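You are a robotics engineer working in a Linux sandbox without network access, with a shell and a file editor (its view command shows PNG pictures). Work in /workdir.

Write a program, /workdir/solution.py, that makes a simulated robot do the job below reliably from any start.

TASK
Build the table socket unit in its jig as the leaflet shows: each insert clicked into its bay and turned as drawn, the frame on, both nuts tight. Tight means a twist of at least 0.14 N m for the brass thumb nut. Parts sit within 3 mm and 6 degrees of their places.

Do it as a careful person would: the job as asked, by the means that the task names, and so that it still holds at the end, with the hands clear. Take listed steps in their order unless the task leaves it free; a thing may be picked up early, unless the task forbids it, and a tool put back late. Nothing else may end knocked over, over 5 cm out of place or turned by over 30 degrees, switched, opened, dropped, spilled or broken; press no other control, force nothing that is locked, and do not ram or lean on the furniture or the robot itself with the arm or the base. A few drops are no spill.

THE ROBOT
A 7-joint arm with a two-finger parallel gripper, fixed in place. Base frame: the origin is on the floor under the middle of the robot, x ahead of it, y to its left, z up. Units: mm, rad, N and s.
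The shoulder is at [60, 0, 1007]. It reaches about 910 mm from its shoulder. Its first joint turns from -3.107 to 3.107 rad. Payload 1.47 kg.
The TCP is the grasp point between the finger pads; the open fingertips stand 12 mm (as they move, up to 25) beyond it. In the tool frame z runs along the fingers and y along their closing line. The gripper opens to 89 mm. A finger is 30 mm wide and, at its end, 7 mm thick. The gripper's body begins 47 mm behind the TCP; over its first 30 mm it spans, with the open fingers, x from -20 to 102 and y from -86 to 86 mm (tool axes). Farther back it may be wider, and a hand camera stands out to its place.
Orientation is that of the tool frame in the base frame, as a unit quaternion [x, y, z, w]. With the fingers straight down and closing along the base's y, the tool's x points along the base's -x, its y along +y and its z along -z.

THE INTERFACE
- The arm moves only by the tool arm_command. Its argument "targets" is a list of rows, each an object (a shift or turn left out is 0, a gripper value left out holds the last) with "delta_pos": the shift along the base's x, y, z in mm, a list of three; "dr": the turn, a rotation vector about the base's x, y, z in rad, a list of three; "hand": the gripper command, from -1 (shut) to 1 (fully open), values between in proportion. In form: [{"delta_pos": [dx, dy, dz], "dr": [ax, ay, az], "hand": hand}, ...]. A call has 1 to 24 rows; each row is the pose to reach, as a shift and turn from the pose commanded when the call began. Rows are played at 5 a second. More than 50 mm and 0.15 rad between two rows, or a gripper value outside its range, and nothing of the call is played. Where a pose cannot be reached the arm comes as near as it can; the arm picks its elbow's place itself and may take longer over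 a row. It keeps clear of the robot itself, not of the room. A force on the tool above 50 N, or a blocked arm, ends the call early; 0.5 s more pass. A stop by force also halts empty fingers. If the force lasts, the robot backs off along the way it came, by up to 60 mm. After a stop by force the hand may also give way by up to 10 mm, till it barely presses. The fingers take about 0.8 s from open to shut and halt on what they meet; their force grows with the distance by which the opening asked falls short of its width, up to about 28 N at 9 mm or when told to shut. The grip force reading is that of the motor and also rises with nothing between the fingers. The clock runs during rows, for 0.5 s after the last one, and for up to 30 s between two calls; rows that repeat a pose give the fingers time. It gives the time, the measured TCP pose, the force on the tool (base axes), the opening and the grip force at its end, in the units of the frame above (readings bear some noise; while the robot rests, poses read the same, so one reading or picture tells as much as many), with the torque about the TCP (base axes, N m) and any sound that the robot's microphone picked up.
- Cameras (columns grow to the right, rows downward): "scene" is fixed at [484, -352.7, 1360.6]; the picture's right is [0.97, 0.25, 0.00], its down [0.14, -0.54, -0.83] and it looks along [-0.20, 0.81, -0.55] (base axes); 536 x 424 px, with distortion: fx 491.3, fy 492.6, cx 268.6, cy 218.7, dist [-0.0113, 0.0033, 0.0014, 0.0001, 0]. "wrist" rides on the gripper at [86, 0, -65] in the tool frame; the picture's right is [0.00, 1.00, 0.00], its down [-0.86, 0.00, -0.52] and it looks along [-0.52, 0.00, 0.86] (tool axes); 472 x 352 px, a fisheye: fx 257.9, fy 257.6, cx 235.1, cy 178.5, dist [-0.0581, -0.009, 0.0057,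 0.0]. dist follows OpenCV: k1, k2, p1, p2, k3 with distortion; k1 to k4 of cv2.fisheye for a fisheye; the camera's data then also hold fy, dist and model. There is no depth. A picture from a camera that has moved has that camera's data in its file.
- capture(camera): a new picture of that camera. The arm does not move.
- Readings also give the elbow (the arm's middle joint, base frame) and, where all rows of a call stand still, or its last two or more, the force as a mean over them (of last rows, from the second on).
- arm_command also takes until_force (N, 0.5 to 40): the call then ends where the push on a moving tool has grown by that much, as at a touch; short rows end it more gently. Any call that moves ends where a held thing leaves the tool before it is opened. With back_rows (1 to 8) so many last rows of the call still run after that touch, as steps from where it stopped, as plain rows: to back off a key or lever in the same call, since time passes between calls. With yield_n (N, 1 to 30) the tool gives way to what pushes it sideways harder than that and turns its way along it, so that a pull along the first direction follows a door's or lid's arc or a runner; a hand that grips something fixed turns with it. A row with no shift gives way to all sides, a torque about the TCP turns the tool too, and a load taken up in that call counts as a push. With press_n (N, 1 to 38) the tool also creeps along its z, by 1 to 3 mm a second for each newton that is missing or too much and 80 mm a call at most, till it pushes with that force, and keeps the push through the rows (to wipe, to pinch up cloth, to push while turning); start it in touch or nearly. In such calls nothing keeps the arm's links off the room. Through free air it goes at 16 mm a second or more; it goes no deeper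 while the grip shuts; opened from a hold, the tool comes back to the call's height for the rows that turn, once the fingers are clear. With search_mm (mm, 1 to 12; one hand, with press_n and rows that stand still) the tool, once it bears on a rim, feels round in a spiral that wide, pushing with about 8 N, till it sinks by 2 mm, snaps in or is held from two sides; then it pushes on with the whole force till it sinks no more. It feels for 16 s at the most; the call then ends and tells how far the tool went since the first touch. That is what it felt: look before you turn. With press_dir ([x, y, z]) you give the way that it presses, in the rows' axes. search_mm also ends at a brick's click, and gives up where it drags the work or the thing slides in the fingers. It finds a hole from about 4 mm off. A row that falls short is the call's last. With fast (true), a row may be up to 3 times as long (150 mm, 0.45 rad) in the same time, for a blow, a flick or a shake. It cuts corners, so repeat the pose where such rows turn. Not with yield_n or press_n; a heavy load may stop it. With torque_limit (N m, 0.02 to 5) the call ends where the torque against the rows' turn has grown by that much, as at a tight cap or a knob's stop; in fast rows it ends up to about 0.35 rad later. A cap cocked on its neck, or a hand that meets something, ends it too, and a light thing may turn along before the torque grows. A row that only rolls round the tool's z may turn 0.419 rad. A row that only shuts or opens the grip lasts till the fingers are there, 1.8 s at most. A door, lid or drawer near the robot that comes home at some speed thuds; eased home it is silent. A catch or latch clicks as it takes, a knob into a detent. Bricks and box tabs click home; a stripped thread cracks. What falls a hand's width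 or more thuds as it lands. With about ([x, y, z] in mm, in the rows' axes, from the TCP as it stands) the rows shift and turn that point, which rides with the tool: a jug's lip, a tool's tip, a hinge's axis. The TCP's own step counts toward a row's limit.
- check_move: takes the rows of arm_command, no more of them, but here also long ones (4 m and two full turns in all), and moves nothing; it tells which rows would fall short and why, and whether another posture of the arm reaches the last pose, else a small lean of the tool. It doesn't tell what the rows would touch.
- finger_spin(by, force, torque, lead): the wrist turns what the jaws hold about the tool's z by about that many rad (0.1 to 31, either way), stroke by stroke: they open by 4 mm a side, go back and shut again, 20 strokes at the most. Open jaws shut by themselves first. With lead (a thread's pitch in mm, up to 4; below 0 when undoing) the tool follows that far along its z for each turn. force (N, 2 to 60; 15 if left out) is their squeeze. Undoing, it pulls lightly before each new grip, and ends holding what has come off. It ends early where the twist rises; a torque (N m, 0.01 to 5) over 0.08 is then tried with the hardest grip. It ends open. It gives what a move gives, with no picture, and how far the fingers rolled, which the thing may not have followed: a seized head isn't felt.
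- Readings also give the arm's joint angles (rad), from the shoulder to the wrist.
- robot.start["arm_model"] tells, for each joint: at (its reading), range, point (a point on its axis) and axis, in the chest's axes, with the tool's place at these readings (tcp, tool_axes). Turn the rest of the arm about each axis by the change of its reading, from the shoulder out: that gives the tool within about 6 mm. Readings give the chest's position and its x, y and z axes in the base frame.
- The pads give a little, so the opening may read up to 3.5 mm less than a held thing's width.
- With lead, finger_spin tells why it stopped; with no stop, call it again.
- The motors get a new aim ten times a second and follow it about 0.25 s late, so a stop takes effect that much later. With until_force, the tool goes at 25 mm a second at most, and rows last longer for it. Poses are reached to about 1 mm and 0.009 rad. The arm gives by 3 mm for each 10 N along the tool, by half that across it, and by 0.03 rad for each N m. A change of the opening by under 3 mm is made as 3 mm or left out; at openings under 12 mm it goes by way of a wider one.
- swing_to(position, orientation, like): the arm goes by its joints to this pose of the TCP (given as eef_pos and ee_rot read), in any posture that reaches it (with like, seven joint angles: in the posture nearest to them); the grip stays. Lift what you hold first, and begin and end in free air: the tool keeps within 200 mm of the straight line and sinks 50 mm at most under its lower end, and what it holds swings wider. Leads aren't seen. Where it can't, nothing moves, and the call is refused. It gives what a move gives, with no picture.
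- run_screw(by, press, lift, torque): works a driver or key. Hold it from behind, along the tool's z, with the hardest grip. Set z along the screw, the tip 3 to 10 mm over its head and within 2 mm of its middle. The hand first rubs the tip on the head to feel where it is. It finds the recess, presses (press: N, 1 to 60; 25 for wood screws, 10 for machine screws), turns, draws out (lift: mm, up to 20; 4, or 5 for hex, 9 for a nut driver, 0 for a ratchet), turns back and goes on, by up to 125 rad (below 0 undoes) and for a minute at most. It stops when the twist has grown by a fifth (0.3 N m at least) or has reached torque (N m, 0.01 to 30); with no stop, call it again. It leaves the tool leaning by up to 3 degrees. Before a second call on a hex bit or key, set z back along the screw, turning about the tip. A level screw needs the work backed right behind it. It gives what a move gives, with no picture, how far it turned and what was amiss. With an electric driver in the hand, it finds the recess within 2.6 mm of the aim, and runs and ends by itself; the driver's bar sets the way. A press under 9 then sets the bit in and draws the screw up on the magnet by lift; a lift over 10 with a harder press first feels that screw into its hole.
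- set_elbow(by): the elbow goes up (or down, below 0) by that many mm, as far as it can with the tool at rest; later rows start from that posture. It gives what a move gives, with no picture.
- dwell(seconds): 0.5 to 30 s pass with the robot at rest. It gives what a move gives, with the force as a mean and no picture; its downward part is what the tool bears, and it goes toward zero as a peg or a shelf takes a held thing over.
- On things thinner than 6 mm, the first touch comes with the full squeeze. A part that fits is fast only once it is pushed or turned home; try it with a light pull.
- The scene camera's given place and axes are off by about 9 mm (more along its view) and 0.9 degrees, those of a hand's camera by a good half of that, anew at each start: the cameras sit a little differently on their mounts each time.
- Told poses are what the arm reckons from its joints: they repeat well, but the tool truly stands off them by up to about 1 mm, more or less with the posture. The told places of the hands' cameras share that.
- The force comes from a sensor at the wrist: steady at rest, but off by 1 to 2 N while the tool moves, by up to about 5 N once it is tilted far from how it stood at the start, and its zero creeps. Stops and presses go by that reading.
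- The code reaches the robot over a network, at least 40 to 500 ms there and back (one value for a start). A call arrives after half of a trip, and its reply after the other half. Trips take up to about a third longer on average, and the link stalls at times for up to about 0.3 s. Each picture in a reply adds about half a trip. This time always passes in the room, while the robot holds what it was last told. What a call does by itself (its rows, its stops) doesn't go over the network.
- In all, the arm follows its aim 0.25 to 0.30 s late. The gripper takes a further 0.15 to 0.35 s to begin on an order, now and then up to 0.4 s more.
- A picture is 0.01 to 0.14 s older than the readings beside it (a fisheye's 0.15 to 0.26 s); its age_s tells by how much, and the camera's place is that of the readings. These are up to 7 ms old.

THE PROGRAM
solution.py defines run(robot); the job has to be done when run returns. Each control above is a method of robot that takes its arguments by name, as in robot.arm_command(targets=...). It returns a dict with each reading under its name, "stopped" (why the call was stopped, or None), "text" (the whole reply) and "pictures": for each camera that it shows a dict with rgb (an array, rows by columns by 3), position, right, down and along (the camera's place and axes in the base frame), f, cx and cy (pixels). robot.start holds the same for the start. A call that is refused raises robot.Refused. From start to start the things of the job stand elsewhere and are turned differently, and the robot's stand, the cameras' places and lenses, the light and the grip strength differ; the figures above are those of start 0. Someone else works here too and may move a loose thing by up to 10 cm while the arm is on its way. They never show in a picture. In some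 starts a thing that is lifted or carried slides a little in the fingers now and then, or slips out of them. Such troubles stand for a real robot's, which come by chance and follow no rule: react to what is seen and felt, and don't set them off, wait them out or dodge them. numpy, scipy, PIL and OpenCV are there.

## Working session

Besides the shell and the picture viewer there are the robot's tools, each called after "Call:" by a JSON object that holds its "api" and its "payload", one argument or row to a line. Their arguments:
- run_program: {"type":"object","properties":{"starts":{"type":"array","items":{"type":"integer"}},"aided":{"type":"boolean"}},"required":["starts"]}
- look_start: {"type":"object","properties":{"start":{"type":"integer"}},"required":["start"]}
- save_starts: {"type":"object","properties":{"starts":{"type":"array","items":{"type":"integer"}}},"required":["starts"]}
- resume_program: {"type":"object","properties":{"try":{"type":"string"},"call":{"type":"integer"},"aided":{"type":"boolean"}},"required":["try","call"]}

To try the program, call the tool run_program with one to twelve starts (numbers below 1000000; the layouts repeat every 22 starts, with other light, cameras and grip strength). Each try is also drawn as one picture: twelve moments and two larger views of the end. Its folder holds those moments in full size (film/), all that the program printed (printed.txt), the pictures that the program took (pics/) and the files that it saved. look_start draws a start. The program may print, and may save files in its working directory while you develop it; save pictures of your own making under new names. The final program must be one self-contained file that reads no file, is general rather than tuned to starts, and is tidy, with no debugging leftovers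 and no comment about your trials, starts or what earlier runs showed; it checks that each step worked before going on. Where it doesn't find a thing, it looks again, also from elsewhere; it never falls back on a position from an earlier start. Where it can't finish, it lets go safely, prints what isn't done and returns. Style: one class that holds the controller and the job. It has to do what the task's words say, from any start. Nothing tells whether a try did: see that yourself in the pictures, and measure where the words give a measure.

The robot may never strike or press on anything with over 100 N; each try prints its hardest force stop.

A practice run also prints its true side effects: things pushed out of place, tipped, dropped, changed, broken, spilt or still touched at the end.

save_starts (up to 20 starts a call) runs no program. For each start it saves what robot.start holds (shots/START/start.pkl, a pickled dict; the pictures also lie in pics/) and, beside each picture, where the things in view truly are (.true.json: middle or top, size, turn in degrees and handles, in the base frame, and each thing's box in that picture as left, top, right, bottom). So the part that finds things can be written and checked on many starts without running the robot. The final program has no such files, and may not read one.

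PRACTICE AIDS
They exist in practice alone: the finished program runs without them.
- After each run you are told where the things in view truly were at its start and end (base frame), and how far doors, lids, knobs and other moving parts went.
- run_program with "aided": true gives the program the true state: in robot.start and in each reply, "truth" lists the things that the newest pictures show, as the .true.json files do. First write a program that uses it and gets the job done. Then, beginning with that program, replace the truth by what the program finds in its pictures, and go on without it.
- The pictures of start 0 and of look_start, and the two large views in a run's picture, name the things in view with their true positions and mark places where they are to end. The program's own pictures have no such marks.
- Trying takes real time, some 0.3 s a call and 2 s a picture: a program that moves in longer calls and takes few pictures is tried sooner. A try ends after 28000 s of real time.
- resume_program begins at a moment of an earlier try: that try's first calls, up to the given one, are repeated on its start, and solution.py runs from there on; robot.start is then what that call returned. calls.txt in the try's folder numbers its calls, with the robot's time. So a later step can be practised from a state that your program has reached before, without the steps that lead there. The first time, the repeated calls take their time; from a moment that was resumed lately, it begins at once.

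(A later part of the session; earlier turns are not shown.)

View /workdir/tmp/v.png

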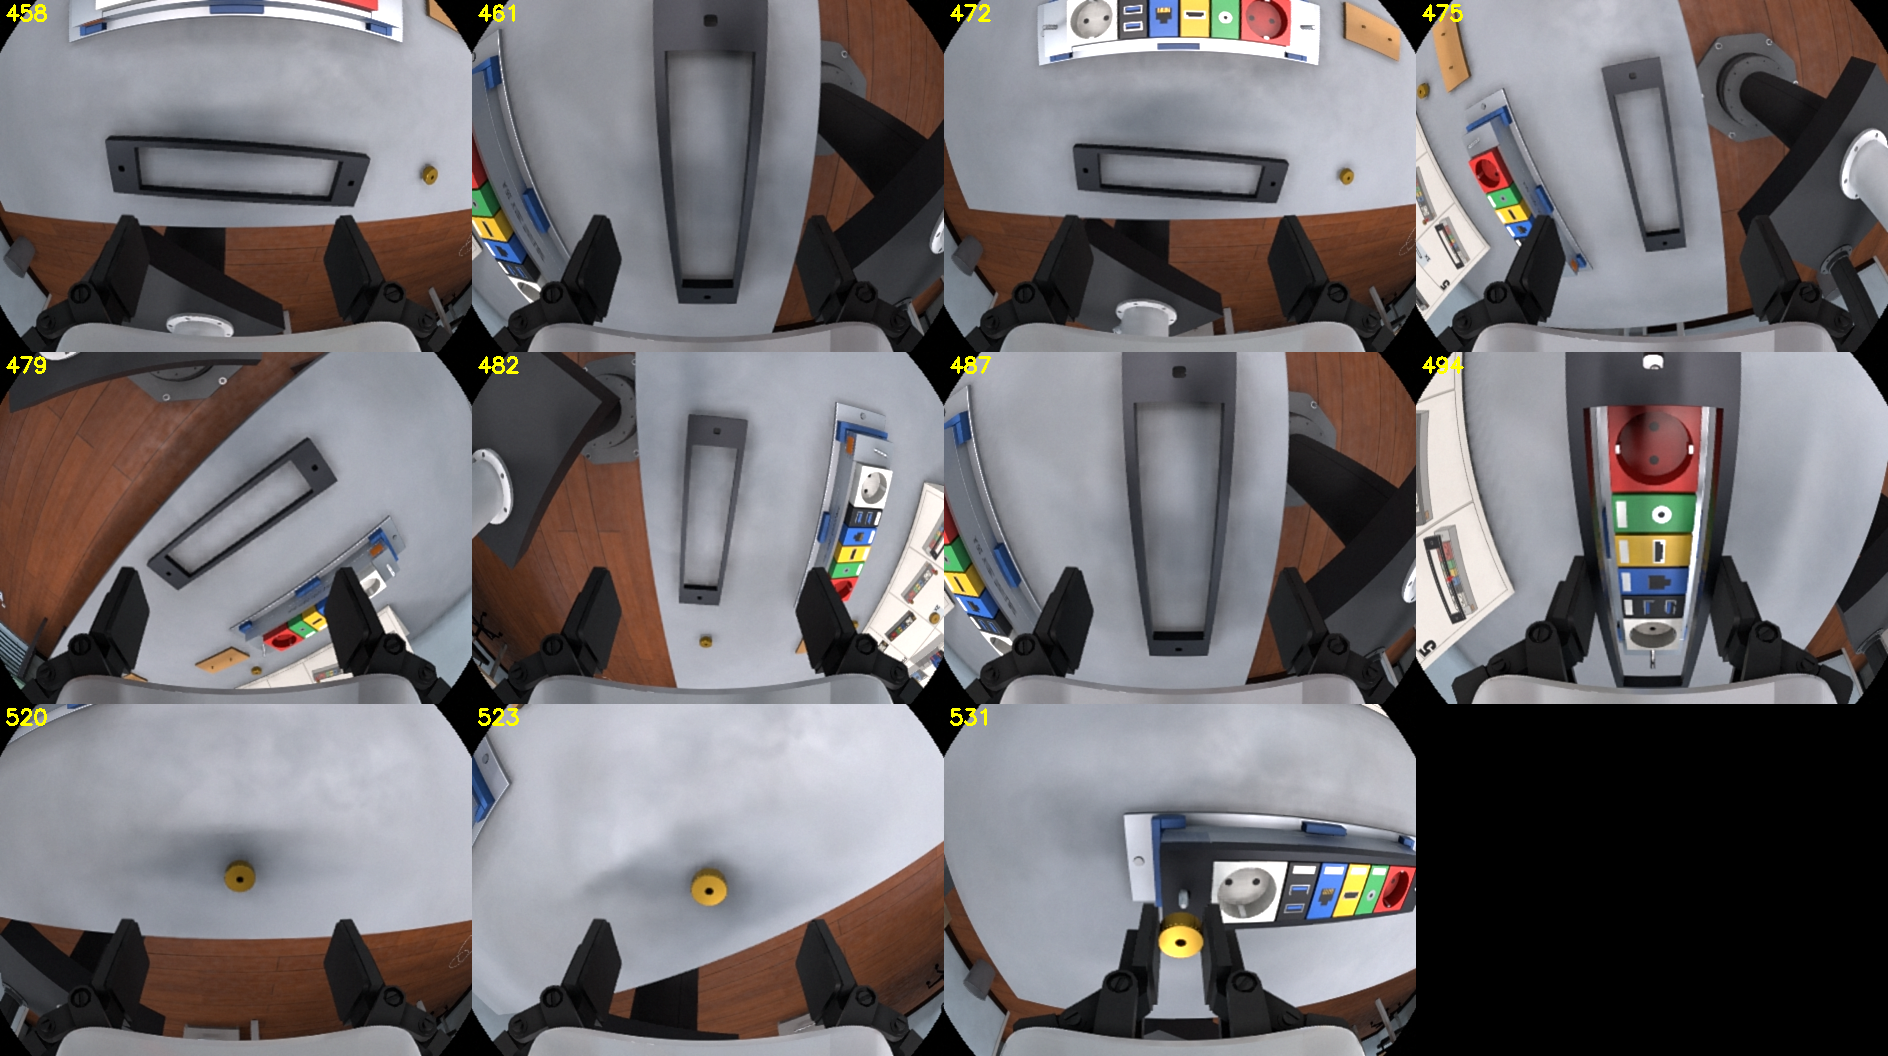

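Call:
{"api": "run_program", "payload": {
  "starts": [81411,81412,81413,81414,81415,81416,81417,81418,81419,81420,81421]
}}

```text
start 81411: the program ran to its end; ended at 1433 s after 537 calls; force stops 0; side effects: none; picture: runs/045_start81411/film.png
truly, at the start (base frame, mm): face frame middle [235.0, 399.0, 746.0], turned 147.0 degrees; white mains insert middle [165.0, 591.0, 756.0], turned -117.0 degrees; black charging insert middle [477.0, 110.0, 751.0], turned -172.0 degrees; blue network insert middle [192.0, 649.0, 751.0], turned -134.0 degrees; yellow video insert middle [165.0, 740.0, 751.0], turned -60.0 degrees; green audio insert middle [111.0, 652.0, 751.0], turned 29.0 degrees; red mains insert middle [413.0, 557.0, 756.0], turned -50.0 degrees; brass thumb nut middle [542.0, 257.0, 747.0], turned -13.0 degrees; brass thumb nut middle [619.0, 363.0, 747.0], turned -64.0 degrees; leaking brown cell middle [725.0, 88.0, 762.0], turned -45.0 degrees; nut board middle [559.0, 339.0, 747.0], turned -45.0 degrees; cell rest middle [725.0, 88.0, 750.0], turned -45.0 degrees
truly, at the end (base frame, mm): face frame middle [364.0, 491.0, 785.0], turned 135.0 degrees; white mains insert middle [313.0, 542.0, 775.0], turned -45.0 degrees; black charging insert middle [338.0, 517.0, 775.0], turned -45.0 degrees; blue network insert middle [355.0, 500.0, 775.0], turned -45.0 degrees; yellow video insert middle [373.0, 482.0, 775.0], turned -45.0 degrees; green audio insert middle [390.0, 465.0, 775.0], turned -45.0 degrees; red mains insert middle [415.0, 440.0, 775.0], turned -45.0 degrees; brass thumb nut middle [285.0, 570.0, 798.0], turned -54.0 degrees; brass thumb nut middle [443.0, 412.0, 798.0], turned 118.0 degrees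; socket housing middle [364.0, 491.0, 773.0], turned -45.0 degrees; nut board middle [559.0, 339.0, 747.0], turned -45.0 degrees; leaflet middle [593.0, 612.0, 873.0], turned -49.0 degrees
red mains insert: fitted
white mains insert: slipped from the fingers
white mains insert: not in its place, taking it anew
white mains insert: fitted
blue network insert: fitted
black charging insert: slipped from the fingers
black charging insert: not in its place, taking it anew
black charging insert: fitted
green audio insert: fitted
yellow video insert: fitted
face frame: fitted
left thumb nut: fitted
right thumb nut: slipped from the fingers
right thumb nut: not in its place, taking it anew
right thumb nut: fitted
The socket unit is built.

start 81412: the program ran to its end; ended at 1229 s after 486 calls; force stops 0; side effects: none; picture: runs/045_start81412/film.png
truly, at the start (base frame, mm): face frame middle [83.0, 435.0, 746.0], turned 134.0 degrees; white mains insert middle [307.0, 619.0, 756.0], turned 171.0 degrees; black charging insert middle [614.0, 259.0, 751.0], turned 7.0 degrees; blue network insert middle [197.0, 713.0, 751.0], turned -67.0 degrees; yellow video insert middle [113.0, 587.0, 751.0], turned -78.0 degrees; green audio insert middle [230.0, 433.0, 751.0], turned 23.0 degrees; red mains insert middle [265.0, 364.0, 756.0], turned 175.0 degrees; brass thumb nut middle [293.0, 217.0, 747.0], turned -68.0 degrees; brass thumb nut middle [515.0, 398.0, 747.0], turned -41.0 degrees; socket housing middle [293.0, 491.0, 773.0], turned -45.0 degrees
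truly, at the end (base frame, mm): face frame middle [293.0, 492.0, 785.0], turned 135.0 degrees; white mains insert middle [243.0, 543.0, 775.0], turned -45.0 degrees; black charging insert middle [268.0, 517.0, 775.0], turned -45.0 degrees; blue network insert middle [285.0, 500.0, 775.0], turned -45.0 degrees; yellow video insert middle [303.0, 483.0, 775.0], turned -45.0 degrees; green audio insert middle [320.0, 465.0, 775.0], turned -45.0 degrees; red mains insert middle [345.0, 440.0, 775.0], turned -45.0 degrees; brass thumb nut middle [215.0, 571.0, 798.0], turned -51.0 degrees; brass thumb nut middle [373.0, 412.0, 798.0], turned 80.0 degrees; socket housing middle [294.0, 491.0, 773.0], turned -45.0 degrees; nut board middle [488.0, 339.0, 747.0], turned -45.0 degrees; leaflet middle [465.0, 687.0, 873.0], turned -46.0 degrees
red mains insert: fitted
white mains insert: fitted
blue network insert: fitted
black charging insert: fitted
green audio insert: fitted
yellow video insert: fitted
face frame: fitted
left thumb nut: fitted
right thumb nut: fitted
The socket unit is built.

start 81413: the program ran to its end; ended at 1600 s after 628 calls; force stops 0; side effects: none; picture: runs/045_start81413/film.png
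truly, at the start (base frame, mm): face frame middle [158.0, 412.0, 746.0], turned 160.0 degrees; white mains insert middle [53.0, 585.0, 756.0], turned -120.0 degrees; black charging insert middle [395.0, 279.0, 751.0], turned 142.0 degrees; blue network insert middle [26.0, 666.0, 751.0], turned -111.0 degrees; yellow video insert middle [171.0, 654.0, 751.0], turned 89.0 degrees; green audio insert middle [187.0, 764.0, 751.0], turned -21.0 degrees; red mains insert middle [468.0, 126.0, 756.0], turned -49.0 degrees; brass thumb nut middle [297.0, 593.0, 747.0], turned 41.0 degrees; brass thumb nut middle [337.0, 319.0, 747.0], turned -84.0 degrees; socket housing middle [293.0, 491.0, 773.0], turned -45.0 degrees; nut board middle [488.0, 339.0, 747.0], turned -45.0 degrees; leaflet middle [478.0, 602.0, 873.0], turned -48.0 degrees
truly, at the end (base frame, mm): face frame middle [293.0, 492.0, 785.0], turned 135.0 degrees; white mains insert middle [242.0, 543.0, 775.0], turned -45.0 degrees; black charging insert middle [267.0, 518.0, 775.0], turned -45.0 degrees; blue network insert middle [285.0, 500.0, 775.0], turned -45.0 degrees; yellow video insert middle [302.0, 483.0, 775.0], turned -45.0 degrees; green audio insert middle [319.0, 466.0, 775.0], turned -45.0 degrees; red mains insert middle [345.0, 441.0, 775.0], turned -45.0 degrees; brass thumb nut middle [373.0, 413.0, 798.0], turned -152.0 degrees; brass thumb nut middle [214.0, 571.0, 798.0], turned -177.0 degrees; socket housing middle [293.0, 492.0, 773.0], turned -45.0 degrees; leaflet middle [478.0, 602.0, 873.0], turned -48.0 degrees; nut board middle [488.0, 339.0, 747.0], turned -45.0 degrees
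red mains insert: fitted
white mains insert: fitted
blue network insert: fitted
black charging insert: fitted
green audio insert: slipped from the fingers
green audio insert: slipped from the fingers
green audio insert: fitted
yellow video insert: fitted
face frame: fitted
left thumb nut: slipped from the fingers
left thumb nut: not in its place, taking it anew
left thumb nut: fitted
right thumb nut: fitted
The socket unit is built.

start 81414: the program ran to its end; ended at 1454 s after 525 calls; force stops 0; side effects: none; picture: runs/045_start81414/film.png
truly, at the start (base frame, mm): face frame middle [294.0, 512.0, 746.0], turned -48.0 degrees; white mains insert middle [203.0, 693.0, 756.0], turned -17.0 degrees; black charging insert middle [495.0, 283.0, 751.0], turned 92.0 degrees; blue network insert middle [140.0, 522.0, 751.0], turned -54.0 degrees; yellow video insert middle [230.0, 440.0, 751.0], turned 72.0 degrees; green audio insert middle [137.0, 608.0, 751.0], turned 71.0 degrees; red mains insert middle [403.0, 296.0, 756.0], turned 176.0 degrees; brass thumb nut middle [569.0, 494.0, 747.0], turned 113.0 degrees; brass thumb nut middle [616.0, 245.0, 747.0], turned -119.0 degrees; nut board middle [594.0, 375.0, 747.0], turned -45.0 degrees; socket housing middle [400.0, 527.0, 773.0], turned -45.0 degrees; leaking brown cell middle [760.0, 124.0, 762.0], turned -45.0 degrees; cell rest middle [760.0, 124.0, 750.0], turned -45.0 degrees
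truly, at the end (base frame, mm): face frame middle [399.0, 527.0, 785.0], turned -45.0 degrees; white mains insert middle [348.0, 578.0, 775.0], turned -45.0 degrees; black charging insert middle [373.0, 553.0, 775.0], turned -45.0 degrees; blue network insert middle [391.0, 536.0, 775.0], turned -45.0 degrees; yellow video insert middle [408.0, 518.0, 775.0], turned -45.0 degrees; green audio insert middle [425.0, 501.0, 775.0], turned -45.0 degrees; red mains insert middle [451.0, 476.0, 775.0], turned -45.0 degrees; brass thumb nut middle [478.0, 448.0, 798.0], turned 99.0 degrees; brass thumb nut middle [320.0, 606.0, 798.0], turned -87.0 degrees; socket housing middle [399.0, 527.0, 773.0], turned -45.0 degrees; leaflet middle [435.0, 755.0, 873.0], turned -35.0 degrees; nut board middle [594.0, 375.0, 747.0], turned -45.0 degrees
red mains insert: fitted
white mains insert: fitted
blue network insert: fitted
black charging insert: fitted
green audio insert: fitted
yellow video insert: fitted
face frame: fitted
left thumb nut: fitted
right thumb nut: fitted
The socket unit is built.

start 81415: the program ran to its end; ended at 1840 s after 731 calls; force stops 0; side effects: none; picture: runs/045_start81415/film.png
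truly, at the start (base frame, mm): face frame middle [343.0, 357.0, 746.0], turned -54.0 degrees; white mains insert middle [430.0, 552.0, 756.0], turned 82.0 degrees; black charging insert middle [513.0, 254.0, 751.0], turned 7.0 degrees; blue network insert middle [167.0, 550.0, 751.0], turned -12.0 degrees; yellow video insert middle [257.0, 622.0, 751.0], turned 135.0 degrees; green audio insert middle [291.0, 714.0, 751.0], turned 4.0 degrees; red mains insert middle [428.0, 164.0, 756.0], turned -54.0 degrees; brass thumb nut middle [645.0, 420.0, 747.0], turned 26.0 degrees; brass thumb nut middle [531.0, 465.0, 747.0], turned 135.0 degrees; socket housing middle [400.0, 456.0, 773.0], turned -45.0 degrees; nut board middle [594.0, 304.0, 747.0], turned -45.0 degrees; leaflet middle [541.0, 674.0, 873.0], turned -43.0 degrees
truly, at the end (base frame, mm): face frame middle [399.0, 457.0, 785.0], turned 135.0 degrees; white mains insert middle [348.0, 507.0, 775.0], turned 135.0 degrees; black charging insert middle [373.0, 482.0, 775.0], turned -45.0 degrees; blue network insert middle [391.0, 464.0, 775.0], turned -45.0 degrees; yellow video insert middle [408.0, 447.0, 775.0], turned -45.0 degrees; green audio insert middle [425.0, 430.0, 775.0], turned -45.0 degrees; red mains insert middle [451.0, 404.0, 775.0], turned -45.0 degrees; brass thumb nut middle [479.0, 377.0, 798.0], turned 51.0 degrees; brass thumb nut middle [320.0, 535.0, 798.0], turned 26.0 degrees; socket housing middle [399.0, 456.0, 773.0], turned -45.0 degrees; nut board middle [594.0, 304.0, 747.0], turned -45.0 degrees; leaflet middle [541.0, 674.0, 873.0], turned -43.0 degrees
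red mains insert: fitted
white mains insert: fitted
blue network insert: fitted
black charging insert: slipped from the fingers
black charging insert: not in its place, taking it anew
black charging insert: fitted
green audio insert: fitted
yellow video insert: fitted
face frame: fitted
left thumb nut: slipped from the fingers
left thumb nut: not in its place, taking it anew
left thumb nut: fitted
right thumb nut: slipped from the fingers
right thumb nut: not in its place, taking it anew
right thumb nut: fitted
The socket unit is built.

start 81416: the program ran to its end; ended at 1636 s after 622 calls; force stops 0; side effects: none; picture: runs/045_start81416/film.png
truly, at the start (base frame, mm): face frame middle [242.0, 385.0, 746.0], turned -46.0 degrees; white mains insert middle [-76.0, 615.0, 756.0], turned -107.0 degrees; black charging insert middle [343.0, 209.0, 751.0], turned 2.0 degrees; blue network insert middle [71.0, 621.0, 751.0], turned 61.0 degrees; yellow video insert middle [54.0, 709.0, 751.0], turned 155.0 degrees; green audio insert middle [1.0, 583.0, 751.0], turned -80.0 degrees; red mains insert middle [236.0, 253.0, 756.0], turned 16.0 degrees; brass thumb nut middle [444.0, 379.0, 749.0], turned 152.0 degrees; brass thumb nut middle [397.0, 498.0, 747.0], turned -32.0 degrees; nut board middle [453.0, 339.0, 747.0], turned -22.0 degrees; leaking brown cell middle [654.0, 88.0, 762.0], turned -45.0 degrees; cell rest middle [654.0, 88.0, 750.0], turned -45.0 degrees
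truly, at the end (base frame, mm): face frame middle [293.0, 492.0, 785.0], turned -45.0 degrees; white mains insert middle [242.0, 543.0, 775.0], turned -45.0 degrees; black charging insert middle [267.0, 517.0, 775.0], turned -45.0 degrees; blue network insert middle [284.0, 500.0, 775.0], turned -45.0 degrees; yellow video insert middle [302.0, 483.0, 775.0], turned -45.0 degrees; green audio insert middle [319.0, 466.0, 775.0], turned -45.0 degrees; red mains insert middle [344.0, 440.0, 775.0], turned -45.0 degrees; brass thumb nut middle [372.0, 412.0, 798.0], turned 61.0 degrees; brass thumb nut middle [214.0, 571.0, 798.0], turned -65.0 degrees; socket housing middle [293.0, 491.0, 773.0], turned -45.0 degrees; nut board middle [452.0, 339.0, 747.0], turned -22.0 degrees; leaflet middle [406.0, 737.0, 873.0], turned -43.0 degrees
red mains insert: fitted
white mains insert: fitted
blue network insert: fitted
black charging insert: slipped from the fingers
black charging insert: not in its place, taking it anew
black charging insert: fitted
green audio insert: fitted
yellow video insert: fitted
face frame: fitted
left thumb nut: fitted
right thumb nut: fitted
The socket unit is built.

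start 81417: the program ran to its end; ended at 1238 s after 467 calls; force stops 0; side effects: none; picture: runs/045_start81417/film.png
truly, at the start (base frame, mm): face frame middle [339.0, 286.0, 746.0], turned -41.0 degrees; white mains insert middle [163.0, 462.0, 756.0], turned -42.0 degrees; black charging insert middle [698.0, 365.0, 751.0], turned 21.0 degrees; blue network insert middle [454.0, 466.0, 751.0], turned 129.0 degrees; yellow video insert middle [277.0, 226.0, 751.0], turned 86.0 degrees; green audio insert middle [379.0, 529.0, 751.0], turned -97.0 degrees; red mains insert middle [517.0, 393.0, 756.0], turned 113.0 degrees; brass thumb nut middle [551.0, 89.0, 747.0], turned -15.0 degrees; brass thumb nut middle [562.0, 178.0, 747.0], turned 112.0 degrees; socket housing middle [400.0, 385.0, 773.0], turned -45.0 degrees; leaflet middle [525.0, 606.0, 873.0], turned -42.0 degrees
truly, at the end (base frame, mm): face frame middle [399.0, 386.0, 785.0], turned 135.0 degrees; white mains insert middle [348.0, 437.0, 775.0], turned 135.0 degrees; black charging insert middle [373.0, 411.0, 775.0], turned -45.0 degrees; blue network insert middle [391.0, 394.0, 775.0], turned -45.0 degrees; yellow video insert middle [408.0, 377.0, 775.0], turned -45.0 degrees; green audio insert middle [425.0, 359.0, 775.0], turned -45.0 degrees; red mains insert middle [450.0, 334.0, 775.0], turned 135.0 degrees; brass thumb nut middle [478.0, 306.0, 798.0], turned 17.0 degrees; brass thumb nut middle [320.0, 465.0, 798.0], turned 98.0 degrees; socket housing middle [399.0, 385.0, 773.0], turned -45.0 degrees; nut board middle [594.0, 233.0, 747.0], turned -45.0 degrees; leaflet middle [525.0, 606.0, 873.0], turned -42.0 degrees
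red mains insert: fitted
white mains insert: fitted
blue network insert: fitted
black charging insert: fitted
green audio insert: fitted
yellow video insert: fitted
face frame: fitted
left thumb nut: fitted
right thumb nut: fitted
The socket unit is built.

start 81418: the program ran to its end; ended at 1693 s after 653 calls; force stops 0; side effects: none; picture: runs/045_start81418/film.png
truly, at the start (base frame, mm): face frame middle [292.0, 345.0, 746.0], turned -68.0 degrees; white mains insert middle [278.0, 636.0, 756.0], turned -14.0 degrees; black charging insert middle [637.0, 191.0, 751.0], turned 105.0 degrees; blue network insert middle [123.0, 616.0, 751.0], turned -143.0 degrees; yellow video insert middle [378.0, 642.0, 751.0], turned 116.0 degrees; green audio insert middle [455.0, 577.0, 751.0], turned 152.0 degrees; red mains insert middle [611.0, 113.0, 756.0], turned -13.0 degrees; brass thumb nut middle [660.0, 400.0, 747.0], turned 54.0 degrees; brass thumb nut middle [530.0, 222.0, 747.0], turned 82.0 degrees; socket housing middle [400.0, 456.0, 773.0], turned -45.0 degrees; nut board middle [594.0, 304.0, 747.0], turned -45.0 degrees
truly, at the end (base frame, mm): face frame middle [400.0, 456.0, 785.0], turned -45.0 degrees; white mains insert middle [349.0, 507.0, 775.0], turned -45.0 degrees; black charging insert middle [374.0, 482.0, 775.0], turned -45.0 degrees; blue network insert middle [391.0, 465.0, 775.0], turned -45.0 degrees; yellow video insert middle [409.0, 447.0, 775.0], turned -45.0 degrees; green audio insert middle [426.0, 430.0, 775.0], turned -45.0 degrees; red mains insert middle [451.0, 405.0, 775.0], turned 135.0 degrees; brass thumb nut middle [479.0, 377.0, 798.0], turned 87.0 degrees; brass thumb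 nut middle [321.0, 535.0, 798.0], turned -55.0 degrees; socket housing middle [400.0, 456.0, 773.0], turned -45.0 degrees; nut board middle [594.0, 304.0, 747.0], turned -45.0 degrees; leaflet middle [540.0, 698.0, 873.0], turned -43.0 degrees
red mains insert: fitted
white mains insert: fitted
blue network insert: fitted
black charging insert: fitted
green audio insert: fitted
yellow video insert: fitted
face frame: fitted
left thumb nut: slipped from the fingers
left thumb nut: not in its place, taking it anew
left thumb nut: not in its place, taking it anew
left thumb nut: fitted
right thumb nut: slipped from the fingers
right thumb nut: not in its place, taking it anew
right thumb nut: fitted
The socket unit is built.

start 81419: the program ran to its end; ended at 1283 s after 508 calls; force stops 0; side effects: none; picture: runs/045_start81419/film.png
truly, at the start (base frame, mm): face frame middle [585.0, 64.0, 746.0], turned -93.0 degrees; white mains insert middle [712.0, 348.0, 756.0], turned 73.0 degrees; black charging insert middle [515.0, 31.0, 751.0], turned 9.0 degrees; blue network insert middle [512.0, 232.0, 751.0], turned -12.0 degrees; yellow video insert middle [801.0, 342.0, 751.0], turned 0.0 degrees; green audio insert middle [624.0, 304.0, 751.0], turned -110.0 degrees; red mains insert middle [576.0, -127.0, 756.0], turned -163.0 degrees; brass thumb nut middle [658.0, -154.0, 747.0], turned 18.0 degrees; brass thumb nut middle [550.0, -210.0, 747.0], turned 171.0 degrees; nut board middle [735.0, -155.0, 747.0], turned -90.0 degrees; socket housing middle [705.0, 90.0, 773.0], turned -90.0 degrees
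truly, at the end (base frame, mm): face frame middle [705.0, 90.0, 785.0], turned -90.0 degrees; white mains insert middle [705.0, 162.0, 775.0], turned -90.0 degrees; black charging insert middle [705.0, 127.0, 775.0], turned -90.0 degrees; blue network insert middle [705.0, 102.0, 775.0], turned -90.0 degrees; yellow video insert middle [705.0, 78.0, 775.0], turned -90.0 degrees; green audio insert middle [705.0, 53.0, 775.0], turned -90.0 degrees; red mains insert middle [705.0, 17.0, 775.0], turned -90.0 degrees; brass thumb nut middle [705.0, 202.0, 798.0], turned 22.0 degrees; brass thumb nut middle [705.0, -22.0, 798.0], turned -172.0 degrees; socket housing middle [705.0, 90.0, 773.0], turned -90.0 degrees; nut board middle [735.0, -155.0, 747.0], turned -90.0 degrees; leaflet middle [954.0, 29.0, 873.0], turned -82.0 degrees
red mains insert: fitted
white mains insert: fitted
blue network insert: fitted
black charging insert: fitted
green audio insert: fitted
yellow video insert: fitted
face frame: fitted
left thumb nut: fitted
right thumb nut: fitted
The socket unit is built.

start 81420: the program ran to its end; ended at 1210 s after 482 calls; force stops 0; side effects: none; picture: runs/045_start81420/film.png
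truly, at the start (base frame, mm): face frame middle [255.0, 376.0, 746.0], turned -44.0 degrees; white mains insert middle [122.0, 640.0, 756.0], turned 56.0 degrees; black charging insert middle [511.0, 483.0, 751.0], turned -4.0 degrees; blue network insert middle [460.0, 530.0, 751.0], turned -10.0 degrees; yellow video insert middle [184.0, 682.0, 751.0], turned 37.0 degrees; green audio insert middle [142.0, 561.0, 751.0], turned 4.0 degrees; red mains insert middle [439.0, 324.0, 756.0], turned 84.0 degrees; brass thumb nut middle [356.0, 398.0, 747.0], turned 77.0 degrees; brass thumb nut middle [385.0, 239.0, 747.0], turned -62.0 degrees; leaking brown cell middle [725.0, 88.0, 762.0], turned -45.0 degrees; nut board middle [559.0, 339.0, 747.0], turned -45.0 degrees; cell rest middle [725.0, 88.0, 750.0], turned -45.0 degrees
truly, at the end (base frame, mm): face frame middle [363.0, 492.0, 785.0], turned -45.0 degrees; white mains insert middle [313.0, 542.0, 775.0], turned 135.0 degrees; black charging insert middle [338.0, 517.0, 775.0], turned -45.0 degrees; blue network insert middle [355.0, 500.0, 775.0], turned -45.0 degrees; yellow video insert middle [373.0, 483.0, 775.0], turned -45.0 degrees; green audio insert middle [390.0, 465.0, 775.0], turned -45.0 degrees; red mains insert middle [415.0, 440.0, 775.0], turned 135.0 degrees; brass thumb nut middle [285.0, 570.0, 798.0], turned 54.0 degrees; brass thumb nut middle [443.0, 412.0, 798.0], turned 157.0 degrees; socket housing middle [364.0, 491.0, 773.0], turned -45.0 degrees; nut board middle [559.0, 339.0, 747.0], turned -45.0 degrees; leaflet middle [478.0, 739.0, 873.0], turned -48.0 degrees
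red mains insert: fitted
white mains insert: fitted
blue network insert: fitted
black charging insert: fitted
green audio insert: fitted
yellow video insert: fitted
face frame: fitted
left thumb nut: fitted
right thumb nut: fitted
The socket unit is built.

start 81421: the program ran to its end; ended at 1476 s after 600 calls; force stops 0; side effects: none; picture: runs/045_start81421/film.png
truly, at the start (base frame, mm): face frame middle [278.0, 360.0, 746.0], turned 125.0 degrees; white mains insert middle [47.0, 577.0, 756.0], turned 16.0 degrees; black charging insert middle [434.0, 152.0, 751.0], turned 76.0 degrees; blue network insert middle [350.0, 415.0, 751.0], turned -139.0 degrees; yellow video insert middle [197.0, 755.0, 751.0], turned -133.0 degrees; green audio insert middle [113.0, 467.0, 751.0], turned 159.0 degrees; red mains insert middle [671.0, 359.0, 756.0], turned -159.0 degrees; brass thumb nut middle [636.0, 134.0, 747.0], turned -110.0 degrees; brass thumb nut middle [473.0, 581.0, 747.0], turned -7.0 degrees; socket housing middle [400.0, 456.0, 773.0], turned -45.0 degrees; nut board middle [594.0, 304.0, 747.0], turned -45.0 degrees
truly, at the end (base frame, mm): face frame middle [399.0, 457.0, 785.0], turned 135.0 degrees; white mains insert middle [348.0, 507.0, 775.0], turned 135.0 degrees; black charging insert middle [373.0, 482.0, 775.0], turned -45.0 degrees; blue network insert middle [391.0, 465.0, 775.0], turned -45.0 degrees; yellow video insert middle [408.0, 447.0, 775.0], turned -45.0 degrees; green audio insert middle [425.0, 430.0, 775.0], turned -45.0 degrees; red mains insert middle [451.0, 405.0, 775.0], turned -45.0 degrees; brass thumb nut middle [320.0, 535.0, 798.0], turned 161.0 degrees; brass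 thumb nut middle [479.0, 377.0, 798.0], turned -64.0 degrees; socket housing middle [399.0, 456.0, 773.0], turned -45.0 degrees; nut board middle [594.0, 304.0, 747.0], turned -45.0 degrees
red mains insert: fitted
white mains insert: fitted
blue network insert: fitted
black charging insert: fitted
green audio insert: fitted
yellow video insert: slipped from the fingers
yellow video insert: not in its place, taking it anew
yellow video insert: fitted
face frame: not in its place, taking it anew
face frame: fitted
left thumb nut: slipped from the fingers
left thumb nut: not in its place, taking it anew
left thumb nut: fitted
right thumb nut: fitted
The socket unit is built.
```

```bash
cd /workdir; cmp solution.py runs/045_start81421/solution.py && cmp solution.py runs/044_start81400/solution.py && echo same file
echo "tries with slips: $(grep -l slipped runs/04[45]_*/printed.txt | wc -l)  slips: $(cat runs/04[45]_*/printed.txt | grep -c slipped)  built: $(grep -l 'is built' runs/04[45]_*/printed.txt | wc -l)"
awk 'length>120' solution.py | wc -l; grep -c "^class " solution.py; grep -n -E "open\(|pickle|imread|truth" solution.py
python - <<'EOF'
import cv2,numpy as np,glob
ims=[]
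for d in sorted(glob.glob('runs/045_start*')):
    im=cv2.imread(sorted(glob.glob(d+'/film/*.png'))[-1])
    cv2.putText(im,d[-5:],(5,25),0,.8,(0,255,255),2); ims.append(im)
while len(ims)%3: ims.append(ims[0]*0)
cv2.imwrite('tmp/v.png',np.vstack([np.hstack(ims[i:i+3]) for i in range(0,len(ims),3)]))
EOF
```

```text
same file
tries with slips: 13  slips: 32  built: 22
0
1
```

View /workdir/tmp/v.png

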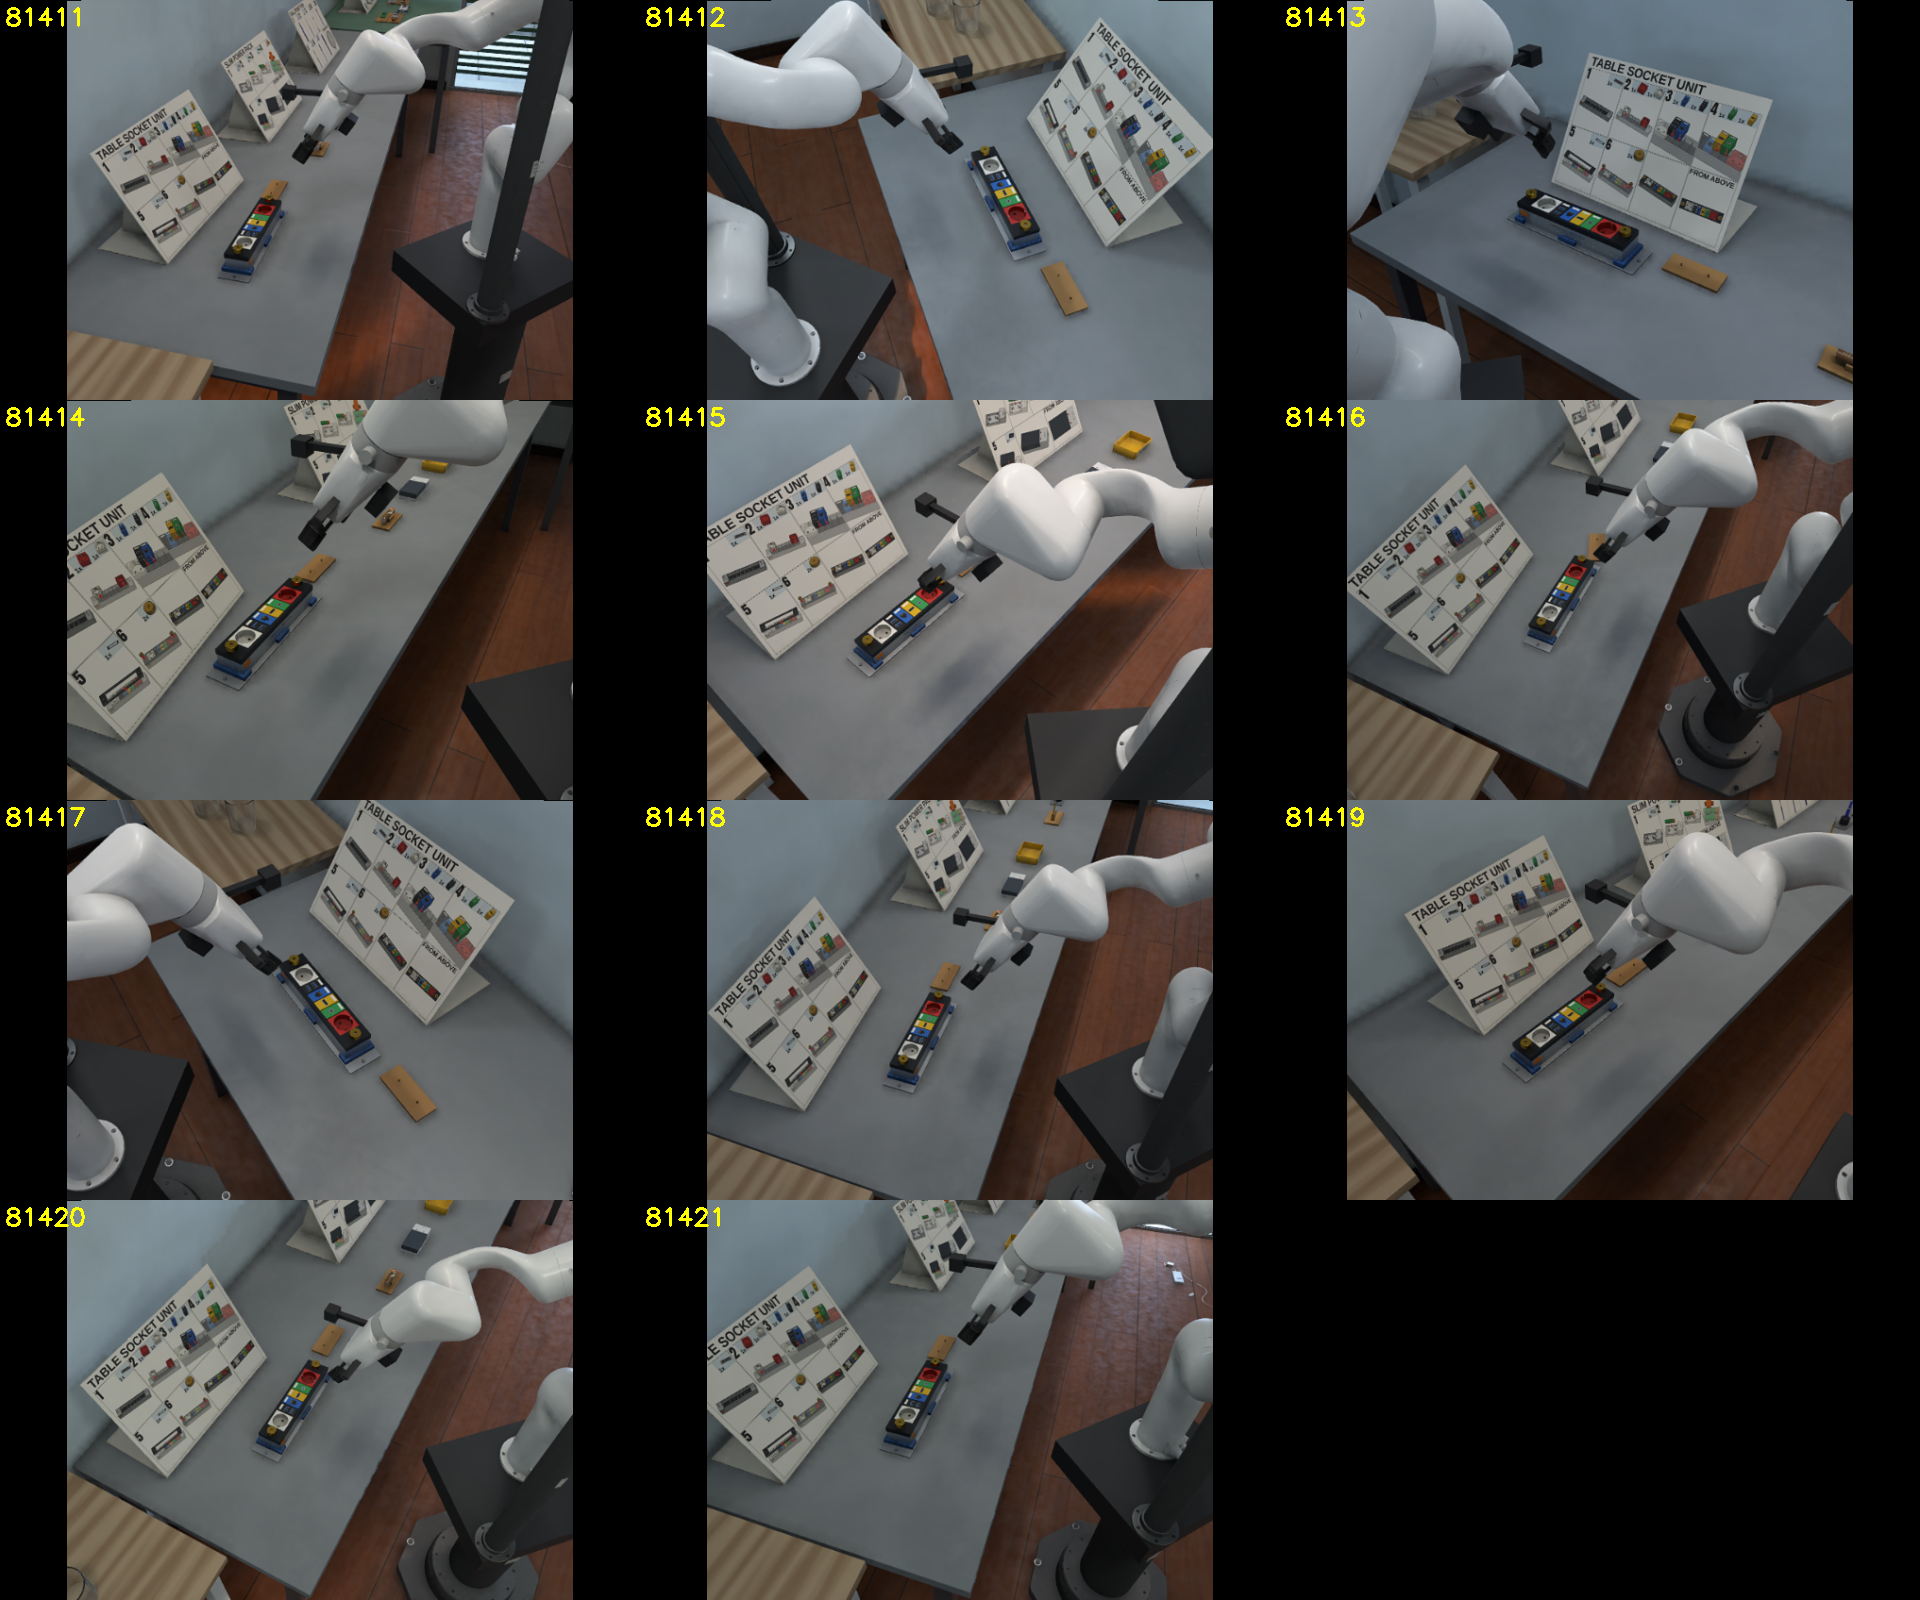

